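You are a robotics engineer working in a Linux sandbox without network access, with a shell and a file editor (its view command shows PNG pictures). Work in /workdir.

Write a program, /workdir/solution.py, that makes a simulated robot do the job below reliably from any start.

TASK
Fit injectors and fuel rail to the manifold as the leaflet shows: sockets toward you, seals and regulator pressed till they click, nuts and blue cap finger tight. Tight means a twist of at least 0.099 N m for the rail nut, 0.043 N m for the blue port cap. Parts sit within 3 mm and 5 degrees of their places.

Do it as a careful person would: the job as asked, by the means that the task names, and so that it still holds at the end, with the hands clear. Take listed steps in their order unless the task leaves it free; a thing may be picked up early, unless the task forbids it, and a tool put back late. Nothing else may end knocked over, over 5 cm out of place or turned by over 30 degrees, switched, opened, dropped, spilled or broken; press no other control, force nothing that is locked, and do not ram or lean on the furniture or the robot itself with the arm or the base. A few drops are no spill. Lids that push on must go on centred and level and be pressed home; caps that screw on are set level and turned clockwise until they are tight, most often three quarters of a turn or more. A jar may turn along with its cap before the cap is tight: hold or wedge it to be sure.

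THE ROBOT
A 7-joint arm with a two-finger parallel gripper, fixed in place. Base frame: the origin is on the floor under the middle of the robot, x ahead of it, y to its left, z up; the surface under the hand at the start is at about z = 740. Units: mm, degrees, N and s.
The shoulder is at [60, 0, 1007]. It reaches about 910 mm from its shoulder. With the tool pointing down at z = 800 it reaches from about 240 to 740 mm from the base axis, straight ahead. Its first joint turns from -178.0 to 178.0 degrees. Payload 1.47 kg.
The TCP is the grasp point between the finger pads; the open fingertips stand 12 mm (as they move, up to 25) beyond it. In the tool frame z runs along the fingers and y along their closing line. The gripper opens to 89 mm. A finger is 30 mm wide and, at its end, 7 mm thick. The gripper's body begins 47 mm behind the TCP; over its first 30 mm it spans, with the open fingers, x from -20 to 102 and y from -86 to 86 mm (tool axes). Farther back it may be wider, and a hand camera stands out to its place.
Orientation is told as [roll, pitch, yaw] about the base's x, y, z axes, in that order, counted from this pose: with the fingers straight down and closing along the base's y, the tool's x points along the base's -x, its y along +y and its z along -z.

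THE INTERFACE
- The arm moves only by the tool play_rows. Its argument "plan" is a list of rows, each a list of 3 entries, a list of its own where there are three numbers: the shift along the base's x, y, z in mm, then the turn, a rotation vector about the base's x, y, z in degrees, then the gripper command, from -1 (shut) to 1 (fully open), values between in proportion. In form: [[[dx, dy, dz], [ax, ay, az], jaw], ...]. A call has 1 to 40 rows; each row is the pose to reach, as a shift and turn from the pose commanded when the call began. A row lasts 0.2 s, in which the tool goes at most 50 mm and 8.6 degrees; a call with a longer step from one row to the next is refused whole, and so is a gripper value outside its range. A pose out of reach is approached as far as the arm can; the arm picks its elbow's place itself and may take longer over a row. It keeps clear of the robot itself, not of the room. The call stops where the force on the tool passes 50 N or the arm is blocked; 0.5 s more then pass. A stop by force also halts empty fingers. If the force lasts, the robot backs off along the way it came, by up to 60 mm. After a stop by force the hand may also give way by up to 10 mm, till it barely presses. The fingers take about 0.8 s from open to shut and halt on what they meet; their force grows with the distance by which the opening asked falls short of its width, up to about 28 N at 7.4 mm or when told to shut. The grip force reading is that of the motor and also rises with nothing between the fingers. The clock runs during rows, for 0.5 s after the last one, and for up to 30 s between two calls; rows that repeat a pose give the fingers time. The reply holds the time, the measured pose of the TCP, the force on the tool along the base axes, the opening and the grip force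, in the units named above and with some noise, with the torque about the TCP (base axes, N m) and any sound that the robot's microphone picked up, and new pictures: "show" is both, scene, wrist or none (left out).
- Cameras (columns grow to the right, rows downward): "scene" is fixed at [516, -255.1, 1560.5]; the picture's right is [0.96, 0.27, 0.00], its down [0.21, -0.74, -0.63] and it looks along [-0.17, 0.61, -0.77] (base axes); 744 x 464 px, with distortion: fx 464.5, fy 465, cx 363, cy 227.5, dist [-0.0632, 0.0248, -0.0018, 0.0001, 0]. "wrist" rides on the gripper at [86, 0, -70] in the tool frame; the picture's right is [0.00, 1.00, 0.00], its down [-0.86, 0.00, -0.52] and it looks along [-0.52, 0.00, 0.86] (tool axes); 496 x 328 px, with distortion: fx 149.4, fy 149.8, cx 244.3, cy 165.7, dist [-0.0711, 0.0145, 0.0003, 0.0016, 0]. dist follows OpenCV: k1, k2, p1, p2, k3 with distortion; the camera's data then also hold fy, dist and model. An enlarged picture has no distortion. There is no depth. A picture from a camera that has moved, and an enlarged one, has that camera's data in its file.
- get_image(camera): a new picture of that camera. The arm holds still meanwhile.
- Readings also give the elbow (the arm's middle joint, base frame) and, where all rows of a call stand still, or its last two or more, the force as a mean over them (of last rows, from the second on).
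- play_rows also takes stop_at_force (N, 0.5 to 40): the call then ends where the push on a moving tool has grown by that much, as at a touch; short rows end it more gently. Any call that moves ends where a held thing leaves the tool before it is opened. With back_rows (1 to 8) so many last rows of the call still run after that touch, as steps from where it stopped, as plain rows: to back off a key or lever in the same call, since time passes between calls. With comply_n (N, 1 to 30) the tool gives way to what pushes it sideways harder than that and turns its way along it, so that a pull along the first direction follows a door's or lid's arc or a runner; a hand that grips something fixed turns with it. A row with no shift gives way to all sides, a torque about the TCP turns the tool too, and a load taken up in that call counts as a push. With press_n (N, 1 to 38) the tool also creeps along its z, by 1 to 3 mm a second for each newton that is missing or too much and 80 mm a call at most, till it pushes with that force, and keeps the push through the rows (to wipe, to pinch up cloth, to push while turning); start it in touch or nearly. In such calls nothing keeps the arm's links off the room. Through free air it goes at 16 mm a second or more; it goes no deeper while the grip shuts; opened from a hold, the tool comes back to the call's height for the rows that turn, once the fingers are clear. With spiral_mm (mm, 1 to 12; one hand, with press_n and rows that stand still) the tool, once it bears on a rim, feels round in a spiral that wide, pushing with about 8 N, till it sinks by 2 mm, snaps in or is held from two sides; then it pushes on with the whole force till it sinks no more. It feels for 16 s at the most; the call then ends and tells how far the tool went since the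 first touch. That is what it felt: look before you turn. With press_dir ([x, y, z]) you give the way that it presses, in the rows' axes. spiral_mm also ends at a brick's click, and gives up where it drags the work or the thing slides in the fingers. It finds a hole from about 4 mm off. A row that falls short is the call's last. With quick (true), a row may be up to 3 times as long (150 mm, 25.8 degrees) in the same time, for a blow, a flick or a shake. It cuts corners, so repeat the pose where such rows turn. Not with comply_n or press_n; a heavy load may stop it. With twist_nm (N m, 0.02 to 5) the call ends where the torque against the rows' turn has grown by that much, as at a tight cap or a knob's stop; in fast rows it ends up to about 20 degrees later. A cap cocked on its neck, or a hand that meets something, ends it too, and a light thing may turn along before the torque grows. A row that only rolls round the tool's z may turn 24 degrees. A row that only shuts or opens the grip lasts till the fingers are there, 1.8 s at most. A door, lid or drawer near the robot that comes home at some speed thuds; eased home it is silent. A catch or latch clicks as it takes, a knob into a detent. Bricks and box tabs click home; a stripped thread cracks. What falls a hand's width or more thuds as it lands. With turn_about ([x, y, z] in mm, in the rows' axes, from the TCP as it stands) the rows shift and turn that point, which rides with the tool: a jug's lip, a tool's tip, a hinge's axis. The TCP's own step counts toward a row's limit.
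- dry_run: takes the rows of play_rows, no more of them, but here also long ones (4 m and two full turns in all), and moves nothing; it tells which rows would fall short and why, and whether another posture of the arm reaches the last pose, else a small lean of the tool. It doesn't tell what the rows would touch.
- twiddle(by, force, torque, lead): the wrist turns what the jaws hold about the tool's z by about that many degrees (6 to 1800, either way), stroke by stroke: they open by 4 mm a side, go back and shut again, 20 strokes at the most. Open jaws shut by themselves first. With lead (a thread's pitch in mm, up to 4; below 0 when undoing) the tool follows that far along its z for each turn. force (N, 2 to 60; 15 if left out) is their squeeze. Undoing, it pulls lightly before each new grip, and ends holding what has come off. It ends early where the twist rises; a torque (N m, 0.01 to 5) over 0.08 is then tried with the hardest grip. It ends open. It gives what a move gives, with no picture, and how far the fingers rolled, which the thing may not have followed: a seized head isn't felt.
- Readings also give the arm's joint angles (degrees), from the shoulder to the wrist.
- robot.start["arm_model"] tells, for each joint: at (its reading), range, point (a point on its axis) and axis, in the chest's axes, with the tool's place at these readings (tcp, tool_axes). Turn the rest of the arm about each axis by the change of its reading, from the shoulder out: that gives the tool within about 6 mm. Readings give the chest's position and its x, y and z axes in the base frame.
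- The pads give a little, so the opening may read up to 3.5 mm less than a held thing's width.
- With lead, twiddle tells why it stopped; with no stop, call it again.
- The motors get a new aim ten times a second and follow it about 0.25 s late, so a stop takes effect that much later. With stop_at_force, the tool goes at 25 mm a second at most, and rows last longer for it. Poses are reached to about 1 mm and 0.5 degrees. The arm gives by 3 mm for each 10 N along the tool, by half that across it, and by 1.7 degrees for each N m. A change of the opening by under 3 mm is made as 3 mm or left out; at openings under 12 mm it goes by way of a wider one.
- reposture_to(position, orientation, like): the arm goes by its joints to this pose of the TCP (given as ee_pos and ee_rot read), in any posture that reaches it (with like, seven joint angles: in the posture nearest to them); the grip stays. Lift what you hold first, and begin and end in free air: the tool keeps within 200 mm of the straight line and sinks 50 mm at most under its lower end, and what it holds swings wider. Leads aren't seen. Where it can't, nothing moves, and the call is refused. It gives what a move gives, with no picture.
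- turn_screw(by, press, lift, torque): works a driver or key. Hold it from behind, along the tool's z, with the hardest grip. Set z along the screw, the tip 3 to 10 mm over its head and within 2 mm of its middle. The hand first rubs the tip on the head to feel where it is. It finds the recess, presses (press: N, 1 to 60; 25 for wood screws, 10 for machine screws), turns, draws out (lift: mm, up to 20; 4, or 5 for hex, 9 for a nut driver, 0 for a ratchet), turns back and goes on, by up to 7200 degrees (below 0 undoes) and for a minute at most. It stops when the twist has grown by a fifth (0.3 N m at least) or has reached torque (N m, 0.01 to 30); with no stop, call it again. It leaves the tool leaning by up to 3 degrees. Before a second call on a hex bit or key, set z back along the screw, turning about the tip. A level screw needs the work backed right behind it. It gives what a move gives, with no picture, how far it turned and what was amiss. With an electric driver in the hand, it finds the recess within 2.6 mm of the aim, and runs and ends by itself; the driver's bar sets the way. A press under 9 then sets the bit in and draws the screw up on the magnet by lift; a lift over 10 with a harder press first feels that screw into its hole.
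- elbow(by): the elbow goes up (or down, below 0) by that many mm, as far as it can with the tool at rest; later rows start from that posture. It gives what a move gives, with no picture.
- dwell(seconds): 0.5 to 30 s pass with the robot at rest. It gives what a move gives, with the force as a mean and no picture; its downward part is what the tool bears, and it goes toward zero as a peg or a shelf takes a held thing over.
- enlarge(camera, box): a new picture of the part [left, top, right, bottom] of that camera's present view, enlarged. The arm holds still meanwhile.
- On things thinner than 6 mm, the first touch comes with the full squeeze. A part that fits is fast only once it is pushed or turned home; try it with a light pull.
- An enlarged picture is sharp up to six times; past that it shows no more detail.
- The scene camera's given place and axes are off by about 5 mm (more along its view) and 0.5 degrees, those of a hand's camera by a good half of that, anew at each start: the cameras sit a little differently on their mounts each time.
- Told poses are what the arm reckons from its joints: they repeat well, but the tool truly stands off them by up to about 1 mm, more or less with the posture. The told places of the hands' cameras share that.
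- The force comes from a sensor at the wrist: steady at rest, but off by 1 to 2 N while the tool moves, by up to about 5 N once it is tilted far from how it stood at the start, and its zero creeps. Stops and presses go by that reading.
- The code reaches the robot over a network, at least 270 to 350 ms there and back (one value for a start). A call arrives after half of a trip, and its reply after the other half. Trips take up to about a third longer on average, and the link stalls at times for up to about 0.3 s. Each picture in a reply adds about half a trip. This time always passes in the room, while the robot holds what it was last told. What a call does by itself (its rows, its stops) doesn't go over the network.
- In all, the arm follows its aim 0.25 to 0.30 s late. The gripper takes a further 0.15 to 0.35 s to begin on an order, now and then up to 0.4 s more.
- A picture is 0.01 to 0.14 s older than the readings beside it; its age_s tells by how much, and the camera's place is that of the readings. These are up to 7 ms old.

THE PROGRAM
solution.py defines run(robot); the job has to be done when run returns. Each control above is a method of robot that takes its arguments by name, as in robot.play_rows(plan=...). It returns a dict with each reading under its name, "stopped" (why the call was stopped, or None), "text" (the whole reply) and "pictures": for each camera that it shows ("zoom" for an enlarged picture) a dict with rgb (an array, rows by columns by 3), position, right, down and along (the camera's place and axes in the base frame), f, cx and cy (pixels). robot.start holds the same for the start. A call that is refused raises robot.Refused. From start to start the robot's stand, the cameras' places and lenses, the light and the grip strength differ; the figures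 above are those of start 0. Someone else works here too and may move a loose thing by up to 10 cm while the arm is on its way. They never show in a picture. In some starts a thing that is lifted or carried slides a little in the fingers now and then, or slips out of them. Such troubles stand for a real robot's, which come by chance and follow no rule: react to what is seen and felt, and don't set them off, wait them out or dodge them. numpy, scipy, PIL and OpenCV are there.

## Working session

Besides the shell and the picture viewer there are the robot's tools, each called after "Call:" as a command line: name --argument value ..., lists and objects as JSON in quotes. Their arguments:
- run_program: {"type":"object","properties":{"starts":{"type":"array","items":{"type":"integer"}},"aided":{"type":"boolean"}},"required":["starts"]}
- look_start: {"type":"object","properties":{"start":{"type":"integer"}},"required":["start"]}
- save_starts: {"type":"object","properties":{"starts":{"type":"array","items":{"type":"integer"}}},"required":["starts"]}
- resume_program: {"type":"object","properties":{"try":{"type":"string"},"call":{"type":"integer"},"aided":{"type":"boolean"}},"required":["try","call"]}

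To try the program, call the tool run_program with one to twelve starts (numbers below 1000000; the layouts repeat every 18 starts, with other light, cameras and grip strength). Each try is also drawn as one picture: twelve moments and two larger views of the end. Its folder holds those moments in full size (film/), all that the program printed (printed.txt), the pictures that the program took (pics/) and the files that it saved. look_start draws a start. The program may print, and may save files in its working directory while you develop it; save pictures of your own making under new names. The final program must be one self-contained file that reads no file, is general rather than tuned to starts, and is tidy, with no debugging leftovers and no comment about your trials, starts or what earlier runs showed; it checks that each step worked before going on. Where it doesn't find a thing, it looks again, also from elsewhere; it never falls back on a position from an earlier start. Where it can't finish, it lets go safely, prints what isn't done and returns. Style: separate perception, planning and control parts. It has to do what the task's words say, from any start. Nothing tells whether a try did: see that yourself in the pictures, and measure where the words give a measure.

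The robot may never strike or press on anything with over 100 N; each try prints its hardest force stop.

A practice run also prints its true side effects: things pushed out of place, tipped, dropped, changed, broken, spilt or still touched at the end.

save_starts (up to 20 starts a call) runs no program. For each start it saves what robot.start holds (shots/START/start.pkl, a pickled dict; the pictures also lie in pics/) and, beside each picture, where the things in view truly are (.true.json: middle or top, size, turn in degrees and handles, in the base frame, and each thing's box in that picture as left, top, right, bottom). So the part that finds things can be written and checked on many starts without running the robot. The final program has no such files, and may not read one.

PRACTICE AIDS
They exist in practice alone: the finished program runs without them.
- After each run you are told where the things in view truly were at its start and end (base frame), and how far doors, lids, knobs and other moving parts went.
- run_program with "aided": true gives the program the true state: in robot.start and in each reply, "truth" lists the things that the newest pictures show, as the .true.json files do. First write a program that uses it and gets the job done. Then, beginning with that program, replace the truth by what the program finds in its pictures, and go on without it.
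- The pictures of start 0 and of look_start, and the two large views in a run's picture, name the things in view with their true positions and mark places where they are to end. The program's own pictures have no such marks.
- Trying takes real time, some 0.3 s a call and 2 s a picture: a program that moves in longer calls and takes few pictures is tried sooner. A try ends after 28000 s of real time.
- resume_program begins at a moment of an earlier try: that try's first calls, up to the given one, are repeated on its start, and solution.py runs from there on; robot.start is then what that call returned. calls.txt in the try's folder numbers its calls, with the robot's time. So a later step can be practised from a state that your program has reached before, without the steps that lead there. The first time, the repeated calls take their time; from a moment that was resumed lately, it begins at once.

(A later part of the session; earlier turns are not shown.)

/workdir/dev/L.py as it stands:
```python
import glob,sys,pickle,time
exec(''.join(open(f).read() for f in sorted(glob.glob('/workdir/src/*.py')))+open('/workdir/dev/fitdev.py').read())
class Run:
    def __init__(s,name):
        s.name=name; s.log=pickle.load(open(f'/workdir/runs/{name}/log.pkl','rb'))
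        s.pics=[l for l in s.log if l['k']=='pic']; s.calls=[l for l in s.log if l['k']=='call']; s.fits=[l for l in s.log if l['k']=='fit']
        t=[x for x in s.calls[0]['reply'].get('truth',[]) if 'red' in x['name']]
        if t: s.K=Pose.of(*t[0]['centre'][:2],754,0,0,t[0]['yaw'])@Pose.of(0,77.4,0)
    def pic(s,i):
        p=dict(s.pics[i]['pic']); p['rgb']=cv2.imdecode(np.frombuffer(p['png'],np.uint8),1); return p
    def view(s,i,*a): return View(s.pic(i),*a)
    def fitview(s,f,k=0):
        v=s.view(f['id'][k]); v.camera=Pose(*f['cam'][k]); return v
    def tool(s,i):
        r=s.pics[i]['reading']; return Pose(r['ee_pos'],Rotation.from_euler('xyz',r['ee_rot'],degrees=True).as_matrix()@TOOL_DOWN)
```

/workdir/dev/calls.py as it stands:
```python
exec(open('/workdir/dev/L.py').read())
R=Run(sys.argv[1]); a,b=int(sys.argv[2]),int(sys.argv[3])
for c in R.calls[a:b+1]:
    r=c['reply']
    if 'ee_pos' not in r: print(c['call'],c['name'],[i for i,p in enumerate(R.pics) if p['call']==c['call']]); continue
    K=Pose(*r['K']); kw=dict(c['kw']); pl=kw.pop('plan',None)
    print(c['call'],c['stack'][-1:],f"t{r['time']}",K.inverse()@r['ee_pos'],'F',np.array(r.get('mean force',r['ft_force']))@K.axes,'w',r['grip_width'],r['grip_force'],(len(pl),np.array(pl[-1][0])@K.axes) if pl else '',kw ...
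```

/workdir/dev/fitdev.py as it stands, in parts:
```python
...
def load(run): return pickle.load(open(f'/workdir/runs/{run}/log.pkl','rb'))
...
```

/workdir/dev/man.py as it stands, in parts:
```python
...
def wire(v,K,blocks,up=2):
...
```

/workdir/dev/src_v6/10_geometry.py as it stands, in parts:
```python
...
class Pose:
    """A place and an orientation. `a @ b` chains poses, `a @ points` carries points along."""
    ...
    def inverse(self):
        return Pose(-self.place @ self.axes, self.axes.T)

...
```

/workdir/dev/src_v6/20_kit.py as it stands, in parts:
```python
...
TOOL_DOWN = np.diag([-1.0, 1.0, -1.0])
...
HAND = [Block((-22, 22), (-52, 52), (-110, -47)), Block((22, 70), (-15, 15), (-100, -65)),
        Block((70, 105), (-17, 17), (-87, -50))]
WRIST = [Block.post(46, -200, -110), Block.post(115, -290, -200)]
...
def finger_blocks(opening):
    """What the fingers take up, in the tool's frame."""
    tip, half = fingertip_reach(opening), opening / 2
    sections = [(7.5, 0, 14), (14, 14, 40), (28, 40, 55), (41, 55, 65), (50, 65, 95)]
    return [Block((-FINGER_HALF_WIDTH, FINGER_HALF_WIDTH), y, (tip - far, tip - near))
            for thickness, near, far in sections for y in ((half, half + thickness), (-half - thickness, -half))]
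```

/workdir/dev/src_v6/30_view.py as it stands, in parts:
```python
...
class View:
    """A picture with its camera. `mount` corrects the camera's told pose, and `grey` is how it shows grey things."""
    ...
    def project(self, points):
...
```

```bash
cd /workdir; for s in 49 50; do echo == $s; python dev/story.py 027_start$s | tail -32 | cut -c1-190; done
```

```text
== 49
493 examine (nut[69 14 40]h-86l90) -> None
497 examine (nut[69 14 40]h-86l90) -> nut[63 24 9]h63l91
497 rescue (nut[63 24 9]h63l91) ! the hand has no room to grip the nut
504 survey nut[71 9 39]l90 TRUE spa(83,27,121)t180y5 nut(174,-39,5)t0y5
512 examine (nut[69 14 39]h-78l90) -> None
516 examine (nut[69 14 39]h-78l90) -> None
520 examine (nut[69 14 39]h-78l90) -> nut[59 15 3]h146l90
520 rescue (nut[59 15 3]h146l90) ! the hand has no room to grip the nut
527 survey nut[67 9 40]l90 TRUE spa(83,27,121)t180y5 nut(174,-39,5)t0y5
535 examine (nut[66 14 40]h-88l90) -> nut[64 21 6]h-4l90
535 rescue (nut[64 21 6]h-4l90) ! the hand has no room to grip the nut
542 survey nut[176 -39 6] TRUE spa(83,27,121)t180y5 nut(174,-39,5)t0y5
550 examine (nut[175 -38 0]h-77l0) -> nut[175 -38 0]h-54l0
553 grasp (nut[175 -38 0]h-54l0,G(p0,w14/26)) ! the fingers met something over the nut
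553 rescue (nut[175 -38 0]h-54l0) ! the fingers met something over the nut
560 survey nut[176 -39 6] TRUE spa(83,27,121)t180y5 nut(174,-39,5)t0y5
569 examine (nut[176 -38 0]h-75l0) -> nut[176 -38 1]h-54l0
574 grasp (nut[176 -38 1]h-54l0,G(p60,w14/26)) -> None nut[-14 0 24]h-130l119 w12 f27
578 lower ([-240 -180 -12]h-150l2,16) -> 0
580 put_down () -> None TRUE spa(83,27,121)t180y5 nut(-241,-180,10)t2y-90 nut(-241,-180,-9)t0y-90
585 examine (nut[-240 -180 -11]h-150l2) -> nut[-239 -178 -13]h-150l0
589 grasp (nut[-239 -178 -13]h-150l0,G(p0,w13/25)) -> None nut[0 0 28]h-90l179 w12 f27
591 lower ([-84 26 149]h-165l0,4,9) ! the arm does not get to its goal
597 lower ([-239 -178 -13]h-150l0,16) -> 0
599 put_down () -> None TRUE spa(83,27,121)t180y5 nut(-241,-180,11)t0y-90 nut(-241,-180,-9)t0y-90
601 survey TRUE spa(83,27,121)t180y5 nut(-172,-91,134)t0y-97 nut(-241,-179,24)t0y-90 nut(-241,-180,11)t0y-90 nut(-241,-180,-9)t0y-90
604 survey TRUE spa(83,27,121)t180y5 nut(-241,-179,24)t0y-90 nut(-241,-180,11)t0y-90 nut(-241,-180,-9)t0y-90
607 survey TRUE spa(83,27,121)t180y5 nut(-241,-180,-9)t0y-90
610 survey TRUE spa(83,27,121)t180y5 nut(-241,-180,-9)t0y-90
613 survey TRUE spa(83,27,121)t180y5 nut(-241,-180,-9)t0y-90
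616 stand_clear () -> None
616 real 3078 s
== 50
893 rescue (nut[172 -37 0]h-163l0) ! the fingers missed the nut
900 survey nut[145 -31 47]l90 TRUE spa(85,27,121)t180y-167 nut(173,-37,5)t0y16 nut(169,-37,5)t0y0
909 examine (nut[144 -36 47]h92l90) -> nut[141 -37 60]h29l87
914 grasp (nut[141 -37 60]h29l87,G(p10,w14/26)) ! the fingers missed the nut
914 rescue (nut[141 -37 60]h29l87) ! the fingers missed the nut
921 survey nut[-25 12 50]l90 TRUE spa(85,27,121)t180y-167 nut(169,-37,5)t0y0
930 examine (nut[-30 12 50]h-0l90) -> None
934 examine (nut[-30 12 50]h-0l90) -> nut[-17 -3 54]h-12l92
934 rescue (nut[-17 -3 54]h-12l92) ! the hand has no room to grip the nut
941 survey nut[-25 13 50]l90 TRUE spa(85,27,121)t180y-167 nut(169,-37,5)t0y0
949 examine (nut[-30 12 50]h0l90) -> None
953 examine (nut[-30 12 50]h0l90) -> nut[-15 -3 55]h-25l92
953 rescue (nut[-15 -3 55]h-25l92) ! the hand has no room to grip the nut
960 survey nut[168 -37 6] TRUE spa(85,27,121)t180y-167 nut(169,-37,5)t0y0
968 examine (nut[168 -36 0]h-74l0) -> nut[168 -37 0]h-60l0
971 grasp (nut[168 -37 0]h-60l0,G(p0,w14/19)) ! the fingers met something over the nut
971 rescue (nut[168 -37 0]h-60l0) ! the fingers met something over the nut
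978 survey nut[-25 13 49]l90 TRUE spa(85,27,121)t180y-167 nut(169,-37,5)t0y0
987 examine (nut[-30 13 49]h-3l90) -> None
991 examine (nut[-30 13 49]h-3l90) -> None
995 examine (nut[-30 13 49]h-3l90) -> None
995 track_down (nut[-30 13 49]h-3l90,None) ! the nut is not where it was seen
1002 survey nut[145 -31 48]l90 TRUE spa(85,27,121)t180y-167 nut(169,-37,5)t0y0
1010 examine (nut[144 -36 48]h92l90) -> nut[141 -24 59]h-116l87
1015 grasp (nut[141 -24 59]h-116l87,G(p30,w14/26)) ! the fingers missed the nut
1015 rescue (nut[141 -24 59]h-116l87) ! the fingers missed the nut
1022 survey nut[144 -31 47]l90 TRUE spa(85,27,121)t180y-167 nut(169,-37,5)t0y0
1031 examine (nut[144 -36 47]h92l90) -> nut[143 -36 60]h25l87
1034 grasp (nut[143 -36 60]h25l87,G(p-30,w11/23)) ! the fingers met something over the nut
1034 rescue (nut[143 -36 60]h25l87) ! the fingers met something over the nut
1036 stand_clear () -> None
1036 real 4910 s
```

```bash
cd /workdir; for s in 44 45 46 47 48 49 50 51; do echo "== $s: $(grep -c DROPPED runs/027_start$s/trace.txt) drops; $(grep DROPPED runs/027_start$s/trace.txt | sed -E 's/^\[([0-9]+) [0-9]+s\] *DROPPED ([a-z]+).*/\1:\2/' | tr '\n' ' ') natural: $(grep -c 'left the tool' runs/027_start$s/trace.txt) $(tail -1 runs/027_start$s/trace.txt)"; done
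```

```text
== 44: 1 drops; 159:seal  natural: 1 [553 1705s] real 3362 s
== 45: 1 drops; 319:spacer  natural: 0 [790 2099s] real 3487 s
== 46: 3 drops; 124:seal 407:nut 520:regulator  natural: 0 [792 2084s] real 3235 s
== 47: 4 drops; 130:seal 364:spacer 427:spacer 495:rail  natural: 2 [896 2779s] real 4536 s
== 48: 1 drops; 461:nut  natural: 0 [671 1999s] real 4136 s
== 49: 2 drops; 348:spacer 458:nut  natural: 2 [616 1670s] real 3078 s
== 50: 4 drops; 132:seal 553:injector 699:spacer 815:nut  natural: 1 [1036 3168s] real 4910 s
== 51: 4 drops; 52:seal 298:injector 655:spacer 763:nut  natural: 0 [1002 3166s] real 5705 s
```

```bash
cd /workdir; grep -h "left the tool" runs/027_start*/trace.txt | grep '!!' | cut -c1-130; echo; python dev/story.py 027_start49 455 492 | cut -c1-170; python dev/calls.py 027_start49 586 594 | cut -c1-220; python dev/calls.py 027_start49 598 616 | cut -c1-220
```

```text
[483 1459s]    !! play_rows [] stopped in row 1: the held thing left the tool; the commanded pose is now the measured one
[49 121s]   !! play_rows [] stopped in row 1: the held thing left the tool; the commanded pose is now the measured one
[169 426s]   !! play_rows [] stopped in row 1: the held thing left the tool; the commanded pose is now the measured one
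[47 125s]   !! play_rows [] stopped in row 1: the held thing left the tool; the commanded pose is now the measured one
[159 355s]   !! play_rows [] stopped in row 4: the held thing left the tool; the commanded pose is now the measured one
[291 770s]    !! play_rows [] stopped in row 1: the held thing left the tool; the commanded pose is now the measured one

456 grasp (nut[206 -50 0]h60l0,G(p0,w13/25)) -> None nut[0 0 28]h-30l179 w12 f27
458 DROPPED nut [188 -46 140]h34l180
458 still_holds () -> False nut[0 0 28]h-30l179 w0 f20
465 survey nut[176 -39 6] TRUE spa(83,27,121)t180y5 nut(206,-50,26)t0y0 nut(174,-39,5)t0y5
474 examine (nut[175 -38 0]h-64l0) -> nut[175 -38 0]h-54l0
477 grasp (nut[175 -38 0]h-54l0,G(p0,w14/26)) ! the fingers met something over the nut
477 rescue (nut[175 -38 0]h-54l0) ! the fingers met something over the nut
484 survey nut[70 9 40]l90 nut[-25 14 49]l90 TRUE spa(83,27,121)t180y5 nut(174,-39,5)t0y5
586 ['grasp'] t1614.3 [-240.09 -179.21  105.84] F [-0.05 -0.73 -0.74] w 26.0 0.1 (6, array([0.82, 1.26, 0.36]))   
587 ['grasp'] t1619.2 [-240.27 -179.11   14.94] F [-0.07 -0.53 -0.2 ] w 26.0 0.0 (20, array([ -0.06,   0.04, -90.43])) {'stop_at_force': 5.0}  
588 ['grasp'] t1620.9 [-240.36 -179.29   15.04] F [-0.13 -0.58 -0.25] w 12.8 27.4 (1, array([0., 0., 0.]))   
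589 ['grasp'] t1622.9 [-240.31 -178.98   34.74] F [-0.43 -0.79 -0.4 ] w 12.8 27.8 (5, array([ 0.,  0., 20.])) {'stop_at_force': 15.0}  
590 ['lower'] t1625.8 [-174.78  -93.94  156.54] F [-0.06 -0.31 -0.3 ] w 12.8 28.2 (16, array([155.45, 205.27, 163.56]))   
591 ['lower'] t1626.9 [-171.63  -91.33  157.64] F [-0.38 -0.48 -0.8 ] w 12.8 28.1 (6, array([ 89.89, 120.14,  42.16]))   
592 enlarge [183]
593 ['empty_hand'] t1629.0 [-171.49  -91.29  157.54] F [-0.34 -0.58 -0.74] w 12.8 28.3 (2, array([0., 0., 0.]))   
594 ['lower'] t1632.1 [-240.36 -179.07   46.84] F [ 0.09 -1.08 -0.5 ] w 12.8 27.8 (10, array([ -68.51,  -87.64, -110.7 ]))   
598 ['put_down'] t1639.6 [-240.54 -179.19   15.04] F [-0.12 -0.54 -0.37] w 25.2 0.0 (1, array([0., 0., 0.]))   
599 ['put_down'] t1642.2 [-240.41 -179.38  105.14] F [-0.21 -0.8  -0.7 ] w 25.2 0.0 (8, array([ 0.  ,  0.  , 90.26]))   
600 ['patch_views'] t1646.5 [203.76 -68.18 250.64] F [-0.15 -0.49 -0.5 ] w 25.2 0.1 (20, array([469.88, 118.68, 155.05]))   
601 ['patch_views'] t1647.6 [206.84 -68.39 251.64] F [-0.43 -0.57 -0.9 ] w 25.2 0.1 (2, array([25.68,  7.59,  9.66]))   
602 ['empty_hand'] t1649.0 [206.84 -68.39 251.74] F [-0.51 -0.56 -0.8 ] w 25.2 0.1 (2, array([0., 0., 0.]))   
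603 ['patch_views'] t1650.6 [209.68 -68.01 251.84] F [-0.47 -0.65 -0.6 ] w 25.2 0.0 (6, array([22.6 ,  7.8 ,  8.64]))   
604 ['patch_views'] t1651.8 [211.47 -67.86 252.24] F [-0.6  -0.47 -0.5 ] w 25.2 0.1 (2, array([19.76,  7.42,  8.46]))   
605 ['empty_hand'] t1653.1 [211.47 -67.86 252.34] F [-0.62 -0.56 -0.59] w 25.2 0.1 (2, array([0., 0., 0.]))   
606 ['patch_views'] t1654.7 [213.74 -68.31 253.14] F [-0.21 -0.8  -0.4 ] w 25.2 0.1 (6, array([17.97,  7.27,  8.04]))   
607 ['patch_views'] t1655.8 [215.27 -68.01 253.24] F [-0.29 -0.53 -0.1 ] w 25.2 0.0 (2, array([15.7 ,  7.71,  7.16]))   
608 ['empty_hand'] t1657.1 [215.32 -67.92 253.24] F [-0.18 -0.58 -0.1 ] w 25.2 0.1 (2, array([0., 0., 0.]))   
609 ['patch_views'] t1658.7 [216.67 -67.75 253.24] F [-0.29 -0.53 -0.1 ] w 25.2 0.1 (6, array([14.15,  7.39,  7.06]))   
610 ['patch_views'] t1659.8 [218.22 -68.04 253.74] F [-0.11 -0.62 -1.1 ] w 25.2 0.0 (2, array([12.77,  7.16,  7.06]))   
611 ['empty_hand'] t1661.2 [218.66 -68.28 253.84] F [-0.16 -0.58 -0.39] w 25.2 0.0 (2, array([0., 0., 0.]))   
612 ['patch_views'] t1662.7 [218.87 -67.48 253.84] F [-0.29 -0.53 -0.6 ] w 25.2 0.0 (6, array([11.1 ,  7.5 ,  6.54]))   
613 ['patch_views'] t1663.9 [220.01 -68.11 254.94] F [-0.69 -0.42 -0.5 ] w 25.2 0.0 (2, array([10.57,  6.89,  6.46]))   
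614 ['empty_hand'] t1665.3 [219.92 -68.06 254.94] F [-0.67 -0.52 -0.57] w 25.2 0.1 (2, array([0., 0., 0.]))   
615 ['stand_clear'] t1668.3 [ 27.28 -71.72 277.34] F [-0.31 -0.97 -0.7 ] w 25.2 0.2 (12, array([-220.55,   -2.5 ,   25.36]))   
616 ['stand_clear'] t1669.5 [ 18.53 -73.52 278.34] F [-0.07 -0.76 -0.4 ] w 25.2 0.0 (2, array([-27.84,   1.12,   2.96]))   
```

```bash
cd /workdir; cat dev/calls.py dev/L.py dev/show.py; cat > /tmp/j.py <<'E'
exec(open('/workdir/dev/L.py').read())
R=Run(sys.argv[1])
for c in R.calls:
    if int(sys.argv[2])<=c['call']<=int(sys.argv[3]) and 'joint angles' in c['reply']:
        r=c['reply']; print(c['call'],c['name'][:6],c['stack'][-1:],np.round(r['ee_pos']),np.round(r['ee_rot']),np.round(r['joint angles']).astype(int))
E
python /tmp/j.py 027_start49 568 604; python - <<'E'
exec(open('/workdir/dev/L.py').read())
R=Run('027_start49')
for c in R.calls:
    if c['call'] in(590,600): print(c['reply']['text'][:700])
print([ (j['at'],j['range']) for j in R.calls[0]['reply']['arm_model']['joints']] if isinstance(R.calls[0]['reply']['arm_model'],dict) and 'joints' in R.calls[0]['reply']['arm_model'] else R.calls[0]['reply']['arm_model'])
E
```

```text
exec(open('/workdir/dev/L.py').read())
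R=Run(sys.argv[1]); a,b=int(sys.argv[2]),int(sys.argv[3])
for c in R.calls[a:b+1]:
    r=c['reply']
    if 'ee_pos' not in r: print(c['call'],c['name'],[i for i,p in enumerate(R.pics) if p['call']==c['call']]); continue
    K=Pose(*r['K']); kw=dict(c['kw']); pl=kw.pop('plan',None)
    print(c['call'],c['stack'][-1:],f"t{r['time']}",K.inverse()@r['ee_pos'],'F',np.array(r.get('mean force',r['ft_force']))@K.axes,'w',r['grip_width'],r['grip_force'],(len(pl),np.array(pl[-1][0])@K.axes) if pl else '',kw or '',(r['stopped'] or '')[:int(sys.argv[4]) if len(sys.argv)>4 else 45],[l for l in r['text'].split('\n') if l.startswith('heard')] or '')
import glob,sys,pickle,time
exec(''.join(open(f).read() for f in sorted(glob.glob('/workdir/src/*.py')))+open('/workdir/dev/fitdev.py').read())
class Run:
    def __init__(s,name):
        s.name=name; s.log=pickle.load(open(f'/workdir/runs/{name}/log.pkl','rb'))
        s.pics=[l for l in s.log if l['k']=='pic']; s.calls=[l for l in s.log if l['k']=='call']; s.fits=[l for l in s.log if l['k']=='fit']
        t=[x for x in s.calls[0]['reply'].get('truth',[]) if 'red' in x['name']]
        if t: s.K=Pose.of(*t[0]['centre'][:2],754,0,0,t[0]['yaw'])@Pose.of(0,77.4,0)
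    def pic(s,i):
        p=dict(s.pics[i]['pic']); p['rgb']=cv2.imdecode(np.frombuffer(p['png'],np.uint8),1); return p
    def view(s,i,*a): return View(s.pic(i),*a)
    def fitview(s,f,k=0):
        v=s.view(f['id'][k]); v.camera=Pose(*f['cam'][k]); return v
    def tool(s,i):
        r=s.pics[i]['reading']; return Pose(r['ee_pos'],Rotation.from_euler('xyz',r['ee_rot'],degrees=True).as_matrix()@TOOL_DOWN)
# usage: show.py run fitpicid... : overlays of the last fit on each picture id
exec(open('/workdir/dev/L.py').read())
R=Run(sys.argv[1]); ims=[];tags=[]
for a in sys.argv[2:]:
    raw=a.endswith('r'); i=int(a.rstrip('r')); fs=[f for f in R.fits if i in f['id']]
    im=np.clip((R.pic(i)['rgb']/255.)**.6*280,0,255).astype(np.uint8)
    if fs and not raw:
        f=fs[-1]; im=overlay(R.fitview(f,f['id'].index(i)),eval(f['shape']),Pose(*f['pose']),up=1,gamma=.6)
    ims.append(im); tags.append(f"{i} {R.pics[i]['stack'][-1:]}")
mont(ims,3,tags=tags)
568 play_r ['examine'] [562. 198. 904.] [   0.    0. -151.] [  0  18  24 106  -9  57  -1]
570 play_r ['grasp'] [562. 198. 904.] [   0.    0. -151.] [  0  18  24 106  -9  57  -1]
571 play_r ['grasp'] [564. 185. 860.] [ -0.  60. -86.] [ -47   42   54  115   37   49 -121]
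572 play_r ['grasp'] [563. 184. 781.] [ -0.  60. -86.] [ -42   52   49  113   34   43 -126]
573 play_r ['grasp'] [563. 184. 780.] [ -0.  60. -86.] [ -42   52   49  113   34   43 -126]
574 play_r ['grasp'] [563. 184. 800.] [ -0.  60. -86.] [ -44   50   50  114   35   44 -125]
575 play_r ['lower'] [225. 495. 799.] [  0.  58. 179.] [ 83  63  22  82 100 -82 -35]
577 play_r ['lower'] [225. 495. 786.] [  0.  58. 179.] [ 83  65  22  81 100 -82 -34]
578 play_r ['lower'] [225. 495. 767.] [  0.  58. 179.] [ 84  68  21  80  99 -81 -33]
579 play_r ['put_down'] [225. 495. 767.] [  0.  58. 179.] [ 84  68  21  80  99 -81 -33]
580 play_r ['put_down'] [225. 495. 860.] [  0.  58. 179.] [ 84  55  20  84 105 -83 -41]
581 play_r ['pick_up'] [225. 495. 860.] [  0.  58. 179.] [ 84  55  20  84 105 -83 -40]
582 play_r ['examine'] [193. 422. 859.] [  -0.   -0. -121.] [  35   42   57   97  142  -63 -134]
584 play_r ['examine'] [238. 495. 859.] [  -0.   -0. -121.] [  47   58   53   66  136  -76 -143]
586 play_r ['grasp'] [239. 494. 860.] [  -0.   -0. -121.] [  47   58   53   66  136  -76 -143]
587 play_r ['grasp'] [239. 495. 769.] [  -0.   -0. -121.] [  47   64   50   70  132  -66 -140]
588 play_r ['grasp'] [239. 495. 769.] [  -0.   -0. -121.] [  47   64   50   70  132  -66 -140]
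589 play_r ['grasp'] [239. 495. 788.] [  -0.   -0. -121.] [  46   63   51   70  132  -68 -140]
590 play_r ['lower'] [345. 478. 910.] [  -0.    0. -128.] [  51   70   55   26  130  -94 -160]
591 play_r ['lower'] [349. 477. 911.] [  -0.    0. -128.] [  50   70   56   25  129  -95 -161]
593 play_r ['empty_hand'] [349. 477. 911.] [  -0.    0. -128.] [  50   70   56   25  129  -95 -161]
594 play_r ['lower'] [239. 495. 801.] [   0.    0. -121.] [  46   62   52   70  132  -70 -141]
596 play_r ['lower'] [239. 495. 788.] [   0.    0. -121.] [  47   62   49   70  134  -68 -141]
597 play_r ['lower'] [239. 495. 769.] [   0.    0. -121.] [  47   64   49   70  132  -66 -140]
598 play_r ['put_down'] [239. 495. 769.] [   0.    0. -121.] [  47   64   49   70  132  -66 -140]
599 play_r ['put_down'] [239. 495. 859.] [   0.    0. -121.] [  46   58   54   66  135  -76 -143]
600 play_r ['patch_views'] [ 550.  159. 1004.] [  -0.    0. -149.] [   1   53   56   45  138  -96 -174]
601 play_r ['patch_views'] [ 552.  156. 1005.] [   0.    0. -150.] [   0   53   56   46  139  -95 -174]
602 play_r ['empty_hand'] [ 552.  156. 1006.] [   0.    0. -150.] [   0   53   56   46  138  -95 -174]
603 play_r ['patch_views'] [ 553.  154. 1006.] [   0.    0. -150.] [   0   53   56   45  138  -96 -174]
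604 play_r ['patch_views'] [ 554.  152. 1006.] [   0.    0. -150.] [   0   53   55   44  138  -96 -175]
time: 1625.8
ee_pos: [345.3, 478.3, 910.3]
ee_rot: [-0.1, 0.1, -127.7]
ft_force: [-0.3, -0.1, -0.3]
torque: [0.01, -0.08, 0.01]
grip_width: 12.8
grip_force: 28.2
joint angles: [50.7, 69.5, 54.9, 26.1, 129.9, -94.3, -160.5]
elbow: [206.9, 248.0, 1080.9]
out of reach, approached as far as the arm can: row 8 (row 8: joint 6 at its end (1 is at the shoulder); short by 24.0 mm and 1.0 degrees)
joints allow a turn about the tool's z of: [340.0, -20.0]
chest position: [0.0, 0.1, 1007.0]
chest axes: [[1.0, -0.0001, 0.0], [0.0001, 1.0, 0.0], [0.0, 0.0, 1.0]]
time: 1646.5
ee_pos: [550.4, 159.1, 1004.4]
ee_rot: [-0.3, 0.0, -149.4]
ft_force: [-0.5, -0.1, -0.5]
torque: [-0.01, -0.11, 0.01]
grip_width: 25.2
grip_force: 0.1
joint angles: [0.6, 53.4, 55.7, 44.8, 138.5, -95.9, -174.1]
elbow: [312.0, 46.1, 1157.9]
out of reach, approached as far as the arm can: row 17 (row 17: joint 6, 7 at its end (1 is at the shoulder); short by 29.0 mm and 2.0 degrees)
joints allow a turn about the tool's z of: [360.0, 0.0]
chest position: [0.0, 0.1, 1007.0]
chest axes: [[1.0, -0.0001, 0.0], [0.0001, 1.0, 0.0], [0.0, 0.0, 1.0]]
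{'at': [35.45, 1.16, 2.39, 103.01, -0.15, 75.83, -142.15], 'range': [[-175.0, 175.0], [-116.0, 118.0], [-175.0, 175.0], [-3.0, 181.0], [-175.0, 175.0], [-95.0, 178.0], [-175.0, 175.0]], 'point': [[60.0, 0.0, 0.0], [60.0, 0.0, 0.0], [64.8, 3.4, 292.9], [106.3, 35.6, 291.9], [383.5, 251.0, 283.2], [383.5, 251.0, 283.2], [443.6, 297.5, 186.2]], 'axis': [[0.0, 0.0, 1.0], [-0.58, 0.8146, 0.0], [0.0164, 0.0117, 0.9998], [-0.6135, 0.7897, 0.0008], [0.7656, 0.595, -0.2447], [-0.614, 0.7893, -0.0018], [0.0012, -0.0013, -1.0]], 'slides': [False, False, False, False, False, False, False], 'tcp': [443.8, 297.3, 36.4], 'tool_axes': [[-1.0, -0.0006, -0.0012], [-0.0006, 1.0, -0.0013], [0.0012, -0.0013, -1.0]]}
```

```bash
cd /workdir; cat > dev/slips.py <<'E'
exec(open('/workdir/dev/L.py').read())
import os
for d in sorted(glob.glob('/workdir/runs/%s_start*'%sys.argv[1])):
    if not os.path.exists(d+'/trace.txt'): continue
    L=[l for l in open(d+'/trace.txt')]
    hits=[int(re.match(r'\[(\d+)',l)[1]) for l in L if '!!' in l and 'left the tool' in l]
    if not hits: continue
    R=Run(os.path.basename(d))
    for h in hits:
        c=R.calls[h]; r=c['reply']; K=Pose(*r['K']); p=[x for x in R.calls[:h] if 'ee_pos' in x['reply']]
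        g=[l for l in L if 'grasp' in l and '->' in l and int(re.match(r'\[(\d+)',l)[1])<=h][-1:]
        print(os.path.basename(d),h,c['stack'][-3:],(K.inverse()@p[-1]['reply']['ee_pos']).round(),'->',(K.inverse()@r['ee_pos']).round(),r['stopped'][:17],len(c['kw']['plan']),'w',p[-1]['reply']['grip_width'],g[0].split()[3][:5] if g else '',re.match(r'\[(\d+)',g[0])[1] if g else '')
E
python dev/slips.py '02[0-7]'; python dev/slips.py '01[5-9]'
```

```text
023_start0 49 ['pick_up', 'grasp'] [-206.  -49.   30.] -> [-206.  -49.   31.] stopped in row 1: 1 w 34.4  
024_start34 398 ['pick_up', 'grasp'] [208. -50.  28.] -> [208. -50.  49.] stopped in row 5: 5 w 12.9 (raiP 371
025_start36 357 ['set_in', 'lower'] [  0. -90.  58.] -> [  1.   1. 180.] stopped in row 11 11 w 20.2 (raiP 356
025_start36 439 ['set_in', 'lower'] [-32. -87.  56.] -> [ -1. -21. 176.] stopped in row 7: 11 w 20.2 (raiP 438
025_start37 73 ['pick_up', 'grasp'] [-189.  -41.   30.] -> [-189.  -41.   31.] stopped in row 1: 1 w 34.6 (seaP 51
025_start40 49 ['pick_up', 'grasp'] [-206.  -50.   30.] -> [-205.  -50.   30.] stopped in row 1: 1 w 34.4  
025_start41 51 ['set_in', 'lower'] [-206.  -50.   52.] -> [-206.  -50.   75.] stopped in row 1: 17 w 18.2 (seaP 50
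027_start44 483 ['pick_up', 'rescue', 'grasp'] [139.   1.  84.] -> [142.   1.  88.] stopped in row 1: 1 w 34.0 (seaP 157
027_start47 49 ['pick_up', 'grasp'] [-207.  -50.   31.] -> [-207.  -50.   32.] stopped in row 1: 1 w 34.0  
027_start47 169 ['pick_up', 'grasp'] [-195.   48.   31.] -> [-195.   48.   35.] stopped in row 1: 5 w 14.7 (seaP 128
027_start49 47 ['pick_up', 'grasp'] [-208.  -51.   32.] -> [-208.  -50.   32.] stopped in row 1: 1 w 34.0  
027_start49 159 ['pick_up', 'grasp'] [-202.   96.   34.] -> [-202.   96.   49.] stopped in row 4: 5 w 19.6 (seaP 124
027_start50 291 ['pick_up', 'rescue', 'grasp'] [-366. -108.   16.] -> [-366. -109.   17.] stopped in row 1: 1 w 34.4 (seaP 278
015_start1 147 ['work', 'fit', 'set_in'] [-205.  100.   51.] -> [-188.   95.  123.] stopped in row 4: 24 w 19.2  
016_start0 48 ['pick_up'] [-206.  101.   31.] -> [-206.  101.   31.] stopped in row 1: 1 w 34.4  
016_start1 175 ['set_in'] [-263.  -51.   83.] -> [-246.  -46.  143.] stopped in row 4: 11 w 20.5  
016_start1 192 ['set_in'] [-263.   -0.   83.] -> [-229.   -1.  145.] stopped in row 5: 12 w 20.5  
```

```bash
cd /workdir; python dev/calls.py 027_start49 474 484 | cut -c1-170; python dev/calls.py 027_start49 551 553 | cut -c1-170; python /tmp/j.py 027_start49 476 477; python /tmp/j.py 027_start49 553 553;  python dev/story.py 027_start50 812 893 | cut -c1-150; python dev/calls.py 027_start50 969 971 | cut -c1-170;  python /tmp/j.py 027_start50 971 971; cat dev/t17.py dev/man.py
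```

```text
474 enlarge [138]
475 ['grasp'] t1157.7 [175.42 -39.   149.74] F [ 0.23 -0.73 -0.38] w 24.8 0.1 (1, array([0., 0., 0.]))   
476 ['grasp'] t1163.7 [184.08 -42.97 105.64] F [-0.22 -0.79 -0.23] w 24.8 0.1 (25, array([  8.57,  -4.4 , -44.6 ]))   
477 ['grasp'] t1166.6 [184.07 -43.19  67.94] F [-0.2  -0.57  0.8 ] w 24.8 0.1 (17, array([ -0.  ,  -0.17, -77.5 ])) {'stop_at_force': 5.0} stopped in row 10: the force on
478 ['empty_hand'] t1168.4 [183.67 -43.31 104.94] F [-0.2  -0.57 -0.3 ] w 24.8 0.0 (4, array([ 0.  ,  0.  , 37.42]))   
479 ['patch_views'] t1173.4 [228.67 -60.89 259.94] F [ 0.06 -0.98 -0.02] w 24.8 0.1 (20, array([ 45.14, -17.32, 155.  ]))   
480 enlarge [139]
481 ['patch_views'] t1177.4 [ -0.63 -61.04 260.54] F [-0.2  -0.7  -0.19] w 24.8 0.0 (12, array([-229.73,    0.26,    0.58]))   
482 enlarge [140]
483 ['patch_views'] t1181.4 [-230.25  -60.55  260.34] F [-0.56 -0.63 -0.05] w 24.8 0.1 (12, array([-229.85,   -0.01,   -0.55]))   
484 enlarge [141]
551 ['grasp'] t1486.0 [175.11 -38.94 150.04] F [-0.8  -0.86 -0.46] w 24.8 0.1 (1, array([0., 0., 0.]))   
552 ['grasp'] t1492.9 [180.65 -47.13 105.74] F [-0.67 -0.45 -0.27] w 24.8 0.0 (29, array([  5.72,  -7.97, -44.62]))   
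553 ['grasp'] t1495.9 [181.56 -46.72  67.64] F [-0.17 -0.93  0.3 ] w 24.8 0.0 (17, array([  0.1 ,  -0.02, -77.54])) {'stop_at_force': 5.0} stopped in row 10: the force on
476 play_r ['grasp'] [563. 188. 859.] [-0. -0. 94.] [ 22  20  -1 110   1  50 106]
477 play_r ['grasp'] [563. 188. 822.] [-0. -0. 94.] [ 22  23  -1 112   1  45 106]
553 play_r ['grasp'] [558. 189. 821.] [-0. -0. 64.] [ 14  22   8 113  -4  44 139]
813 grasp (nut[207 -49 -0]h-60l0,G(p0,w13/25)) -> None nut[0 -0 28]h30l179 w12 f28
815 DROPPED nut [190 -44 137]h-22l180
815 still_holds () -> False nut[0 -0 28]h30l179 w0 f20
822 survey nut[172 -37 6] TRUE spa(85,27,121)t180y-167 nut(208,-50,26)t0y0 nut(173,-37,5)t0y16
831 examine (nut[171 -36 0]h-43l0) -> nut[172 -37 -0]h16l0
834 grasp (nut[172 -37 -0]h16l0,G(p0,w13/19)) ! the fingers met something over the nut
834 rescue (nut[172 -37 -0]h16l0) ! the fingers met something over the nut
841 survey nut[172 -37 6] TRUE spa(85,27,121)t180y-167 nut(173,-37,5)t0y16
850 examine (nut[171 -36 0]h-55l0) -> nut[171 -37 -0]h-43l0
853 grasp (nut[171 -37 -0]h-43l0,G(p0,w12/18)) ! the fingers met something over the nut
853 rescue (nut[171 -37 -0]h-43l0) ! the fingers met something over the nut
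860 survey nut[172 -37 6] TRUE spa(85,27,121)t180y-167 nut(173,-37,5)t0y16
869 examine (nut[171 -36 0]h-32l0) -> nut[172 -37 0]h16l0
872 grasp (nut[172 -37 0]h16l0,G(p0,w14/20)) ! the fingers met something over the nut
872 rescue (nut[172 -37 0]h16l0) ! the fingers met something over the nut
879 survey nut[172 -36 6] TRUE spa(85,27,121)t180y-167 nut(173,-37,5)t0y16
888 examine (nut[171 -36 0]h86l0) -> nut[172 -37 0]h-163l0
893 grasp (nut[172 -37 0]h-163l0,G(p0,w12/18)) ! the fingers missed the nut
893 rescue (nut[172 -37 0]h-163l0) ! the fingers missed the nut
969 ['grasp'] t2914.9 [169.53 -36.24 189.08] F [-0.75  0.93 -0.47] w 18.8 0.0 (1, array([0., 0., 0.]))   
970 ['grasp'] t2921.5 [174.29 -45.61 105.28] F [-0.57  1.15 -0.48] w 18.8 0.1 (28, array([  5.31,  -9.27, -83.8 ]))   
971 ['grasp'] t2924.2 [174.07 -45.38  68.08] F [-0.3   0.28  0.6 ] w 18.8 0.1 (17, array([  0.07,  -0.01, -77.32])) {'stop_at_force': 5.0} stopped in row 10: the force on
971 play_r ['grasp'] [504.  98. 822.] [ 0. -0. 59.] [  7  10   6 131  -1  39 134]
# fallen-pass candidates after a drop, with how much the picture has changed there: t17.py run:call:part ...
exec(open('/workdir/dev/man.py').read())
for a in sys.argv[1:]:
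    n,call,name=a.split(':'); R,K,mount,grey=setup(n); B=Bench(K); blocked=B.screen(things=[]); part=[p for p in B.wanted if name in p.name][0]
    sv=[i for i,p in enumerate(R.pics) if 'survey' in p['stack']]; first=[R.view(i,mount,grey) for i in sv[:3]]
    ids=[i for i in sv if R.pics[i]['call']>=int(call)][:3]; views=[R.view(i,mount,grey) for i in ids]
    truth=[np.array(x['centre'],float) for c in R.calls[R.pics[ids[0]]['call']-1:R.pics[ids[-1]]['call']+1] for x in c['reply'].get('truth') or [] if name in x['name']]
    out=[]
    for v,f,x in zip(views,first,(230,0,-230)):
        for s in find_loose(v,K@Pose.of(x,0),part,True,K,blocked):
            t=Thing(part,s.pose); P=t.skin[None]
            d=np.abs(np.log(v.colours(P)+8)-np.log(f.colours(P)+8)).mean()
            out.append((s.evidence,f"{'T' if min(np.linalg.norm(t.middle-c) for c in truth)<14 else 'x'}{(K.inverse()@t.middle).round().astype(int)} e{s.evidence:.0f} d{d:.2f}".replace('  ',' ')))
    print(a,*[o[1] for o in sorted(out,reverse=True)[:12]],sep='; ',flush=True)
exec(open('/workdir/dev/L.py').read())
def setup(name):
    R=Run(name); f=[f for f in R.fits if f['shape']=='SEAT_ROW'][-1]; K=Pose(*f['pose']); v=R.fitview(f); mount=v.told.inverse()@v.camera
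    return R,K,mount,grey_of(v,K)
def wire(v,K,blocks,up=2):
    im=cv2.resize(np.clip((v.rgb/255.)**.7*270,0,255).astype(np.uint8),None,fx=up,fy=up,interpolation=cv2.INTER_CUBIC)
    for b in blocks:
        if b.radius: s=Shape(Lathe((0,b.z[0]),(b.radius,b.z[0]),(b.radius,b.z[1]),(0,b.z[1]),centre=(b.x[0],b.y[0])))
        else: s=Shape(Prism.box(b.x,b.y,b.z))
        p=projected_outline(v,s,K@b.pose)[1]
        for x,y in (p+.5)*up-.5:
            if 0<=x<im.shape[1] and 0<=y<im.shape[0]: im[int(y),int(x)]=(255,0,255)
    return im
```

```bash
cd /workdir; cat > /tmp/h.py <<'E'
exec(open('/workdir/dev/man.py').read())
ims=[]
for n in (0,1,2,3):
    S=pickle.load(open(f'/workdir/shots/{n}/start.pkl','rb'))
    v=View(S['pictures']['scene']); T=Pose(S['ee_pos'],Rotation.from_euler('xyz',S['ee_rot'],degrees=True).as_matrix()@TOOL_DOWN)
    c=v.project(T@[(0,0,-80)])[0]; print(n,c, (T.inverse()@v.camera.place).round())
    im=wire(v,T,HAND+WRIST[:1]+finger_blocks(89),up=4); x,y=(c*4).astype(int)
    im=cv2.copyMakeBorder(im,400,400,400,400,0); ims.append(im[y+400-300:y+400+300,x+400-330:x+400+330])
cv2.imwrite('/workdir/v/m.png',np.vstack([np.hstack(ims[:2]),np.hstack(ims[2:])])[...,::-1])
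E
python /tmp/h.py; ls runs/027_start49/film | head -20
```

```text
0 [237.41  42.9 ] [-392. -627. -470.]
1 [342.98 110.81] [ 154. -497. -539.]
2 [572.65  70.94] [ 607.  229. -375.]
3 [337.76  59.16] [ 628.  111. -304.]
00_0s.png
01_33s.png
02_105s.png
03_179s.png
04_254s.png
05_359s.png
06_535s.png
07_746s.png
08_985s.png
09_1220s.png
10_1463s.png
11_1670s.png
```

View /workdir/v/m.png

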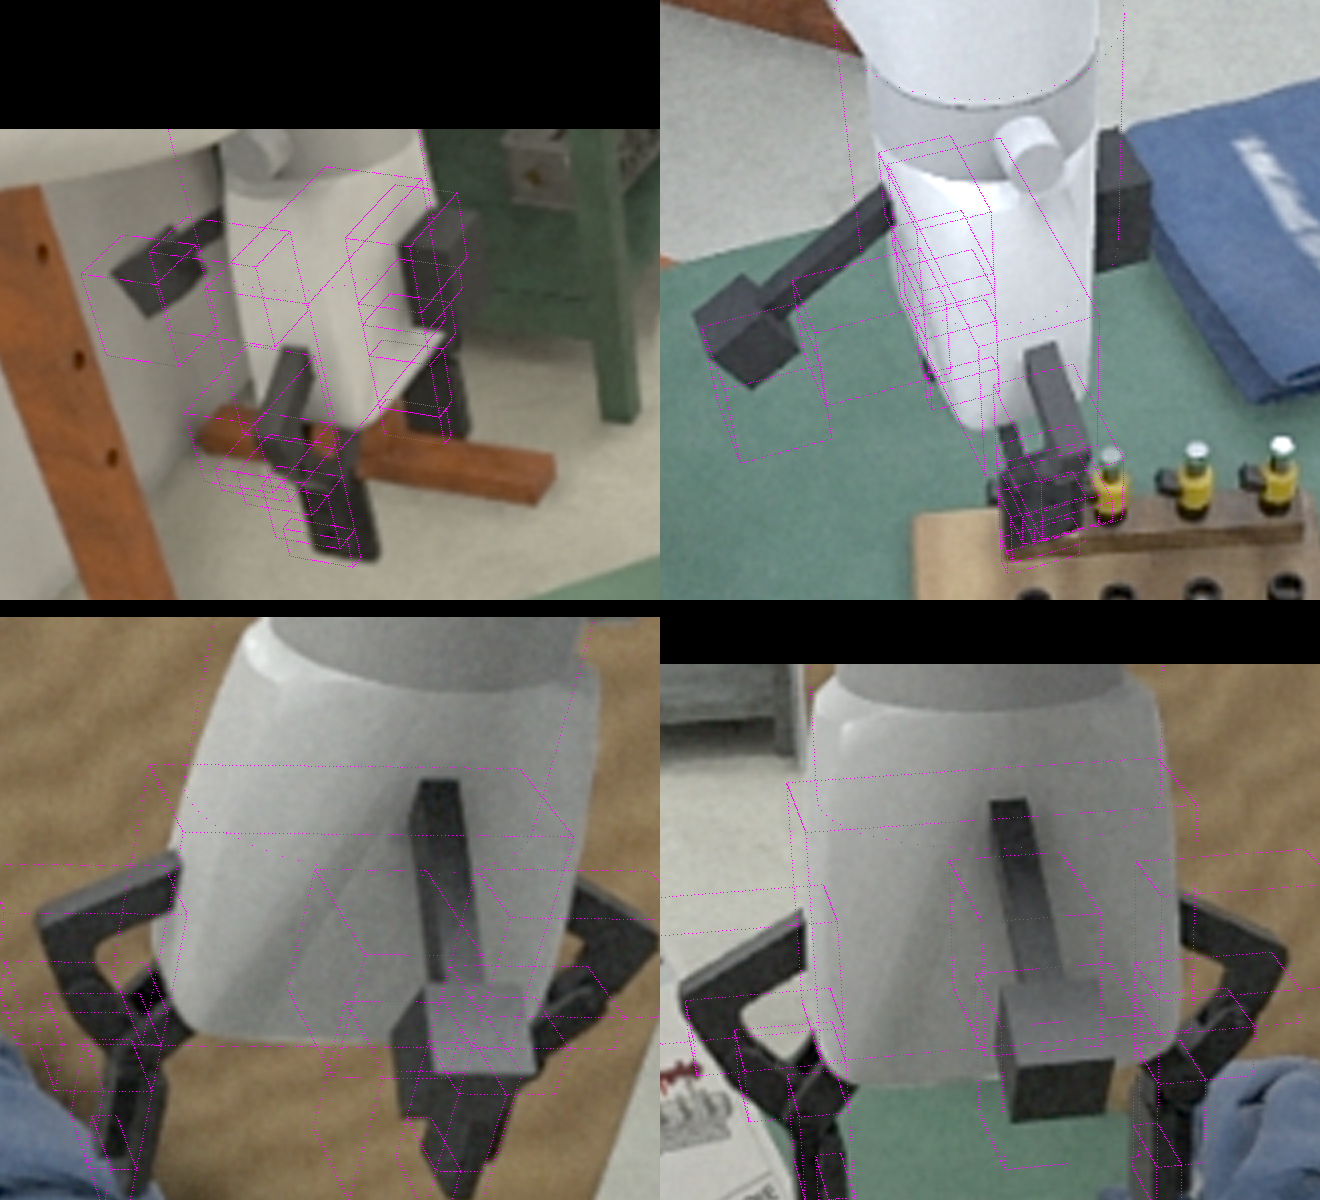

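```bash
cd /workdir; cat > /tmp/h.py <<'E'
exec(open('/workdir/dev/man.py').read())
ims=[]
B=eval(sys.argv[1])
for n in (0,1,4,5,7,8):
    S=pickle.load(open(f'/workdir/shots/{n}/start.pkl','rb'))
    v=View(S['pictures']['scene']); T=Pose(S['ee_pos'],Rotation.from_euler('xyz',S['ee_rot'],degrees=True).as_matrix()@TOOL_DOWN)
    c=v.project(T@[(0,0,-100)])[0]; print(n,c.round(), (T.inverse()@v.camera.place).round())
    im=wire(v,T,B,up=3); x,y=(c*3).astype(int)
    im=cv2.copyMakeBorder(im,400,400,400,400,0); ims.append(im[y+400-190:y+400+190,x+400-210:x+400+210])
cv2.imwrite('/workdir/v/m.png',np.vstack([np.hstack(ims[:3]),np.hstack(ims[3:])])[...,::-1])
E
python /tmp/h.py "[Block((-57,-30),(-17,17),(-125,-80)),Block((75,100),(-12,12),(-87,-62)),Block((-11,11),(-70,70),(-165,-143))]"
```

```text
0 [235.  31.] [-392. -627. -470.]
1 [342. 100.] [ 154. -497. -539.]
4 [337.  50.] [-136. -629. -497.]
5 [547.  16.] [ 563.  421. -437.]
7 [559.  21.] [ 544.  486. -444.]
8 [242. -18.] [ 263. -867. -574.]
```

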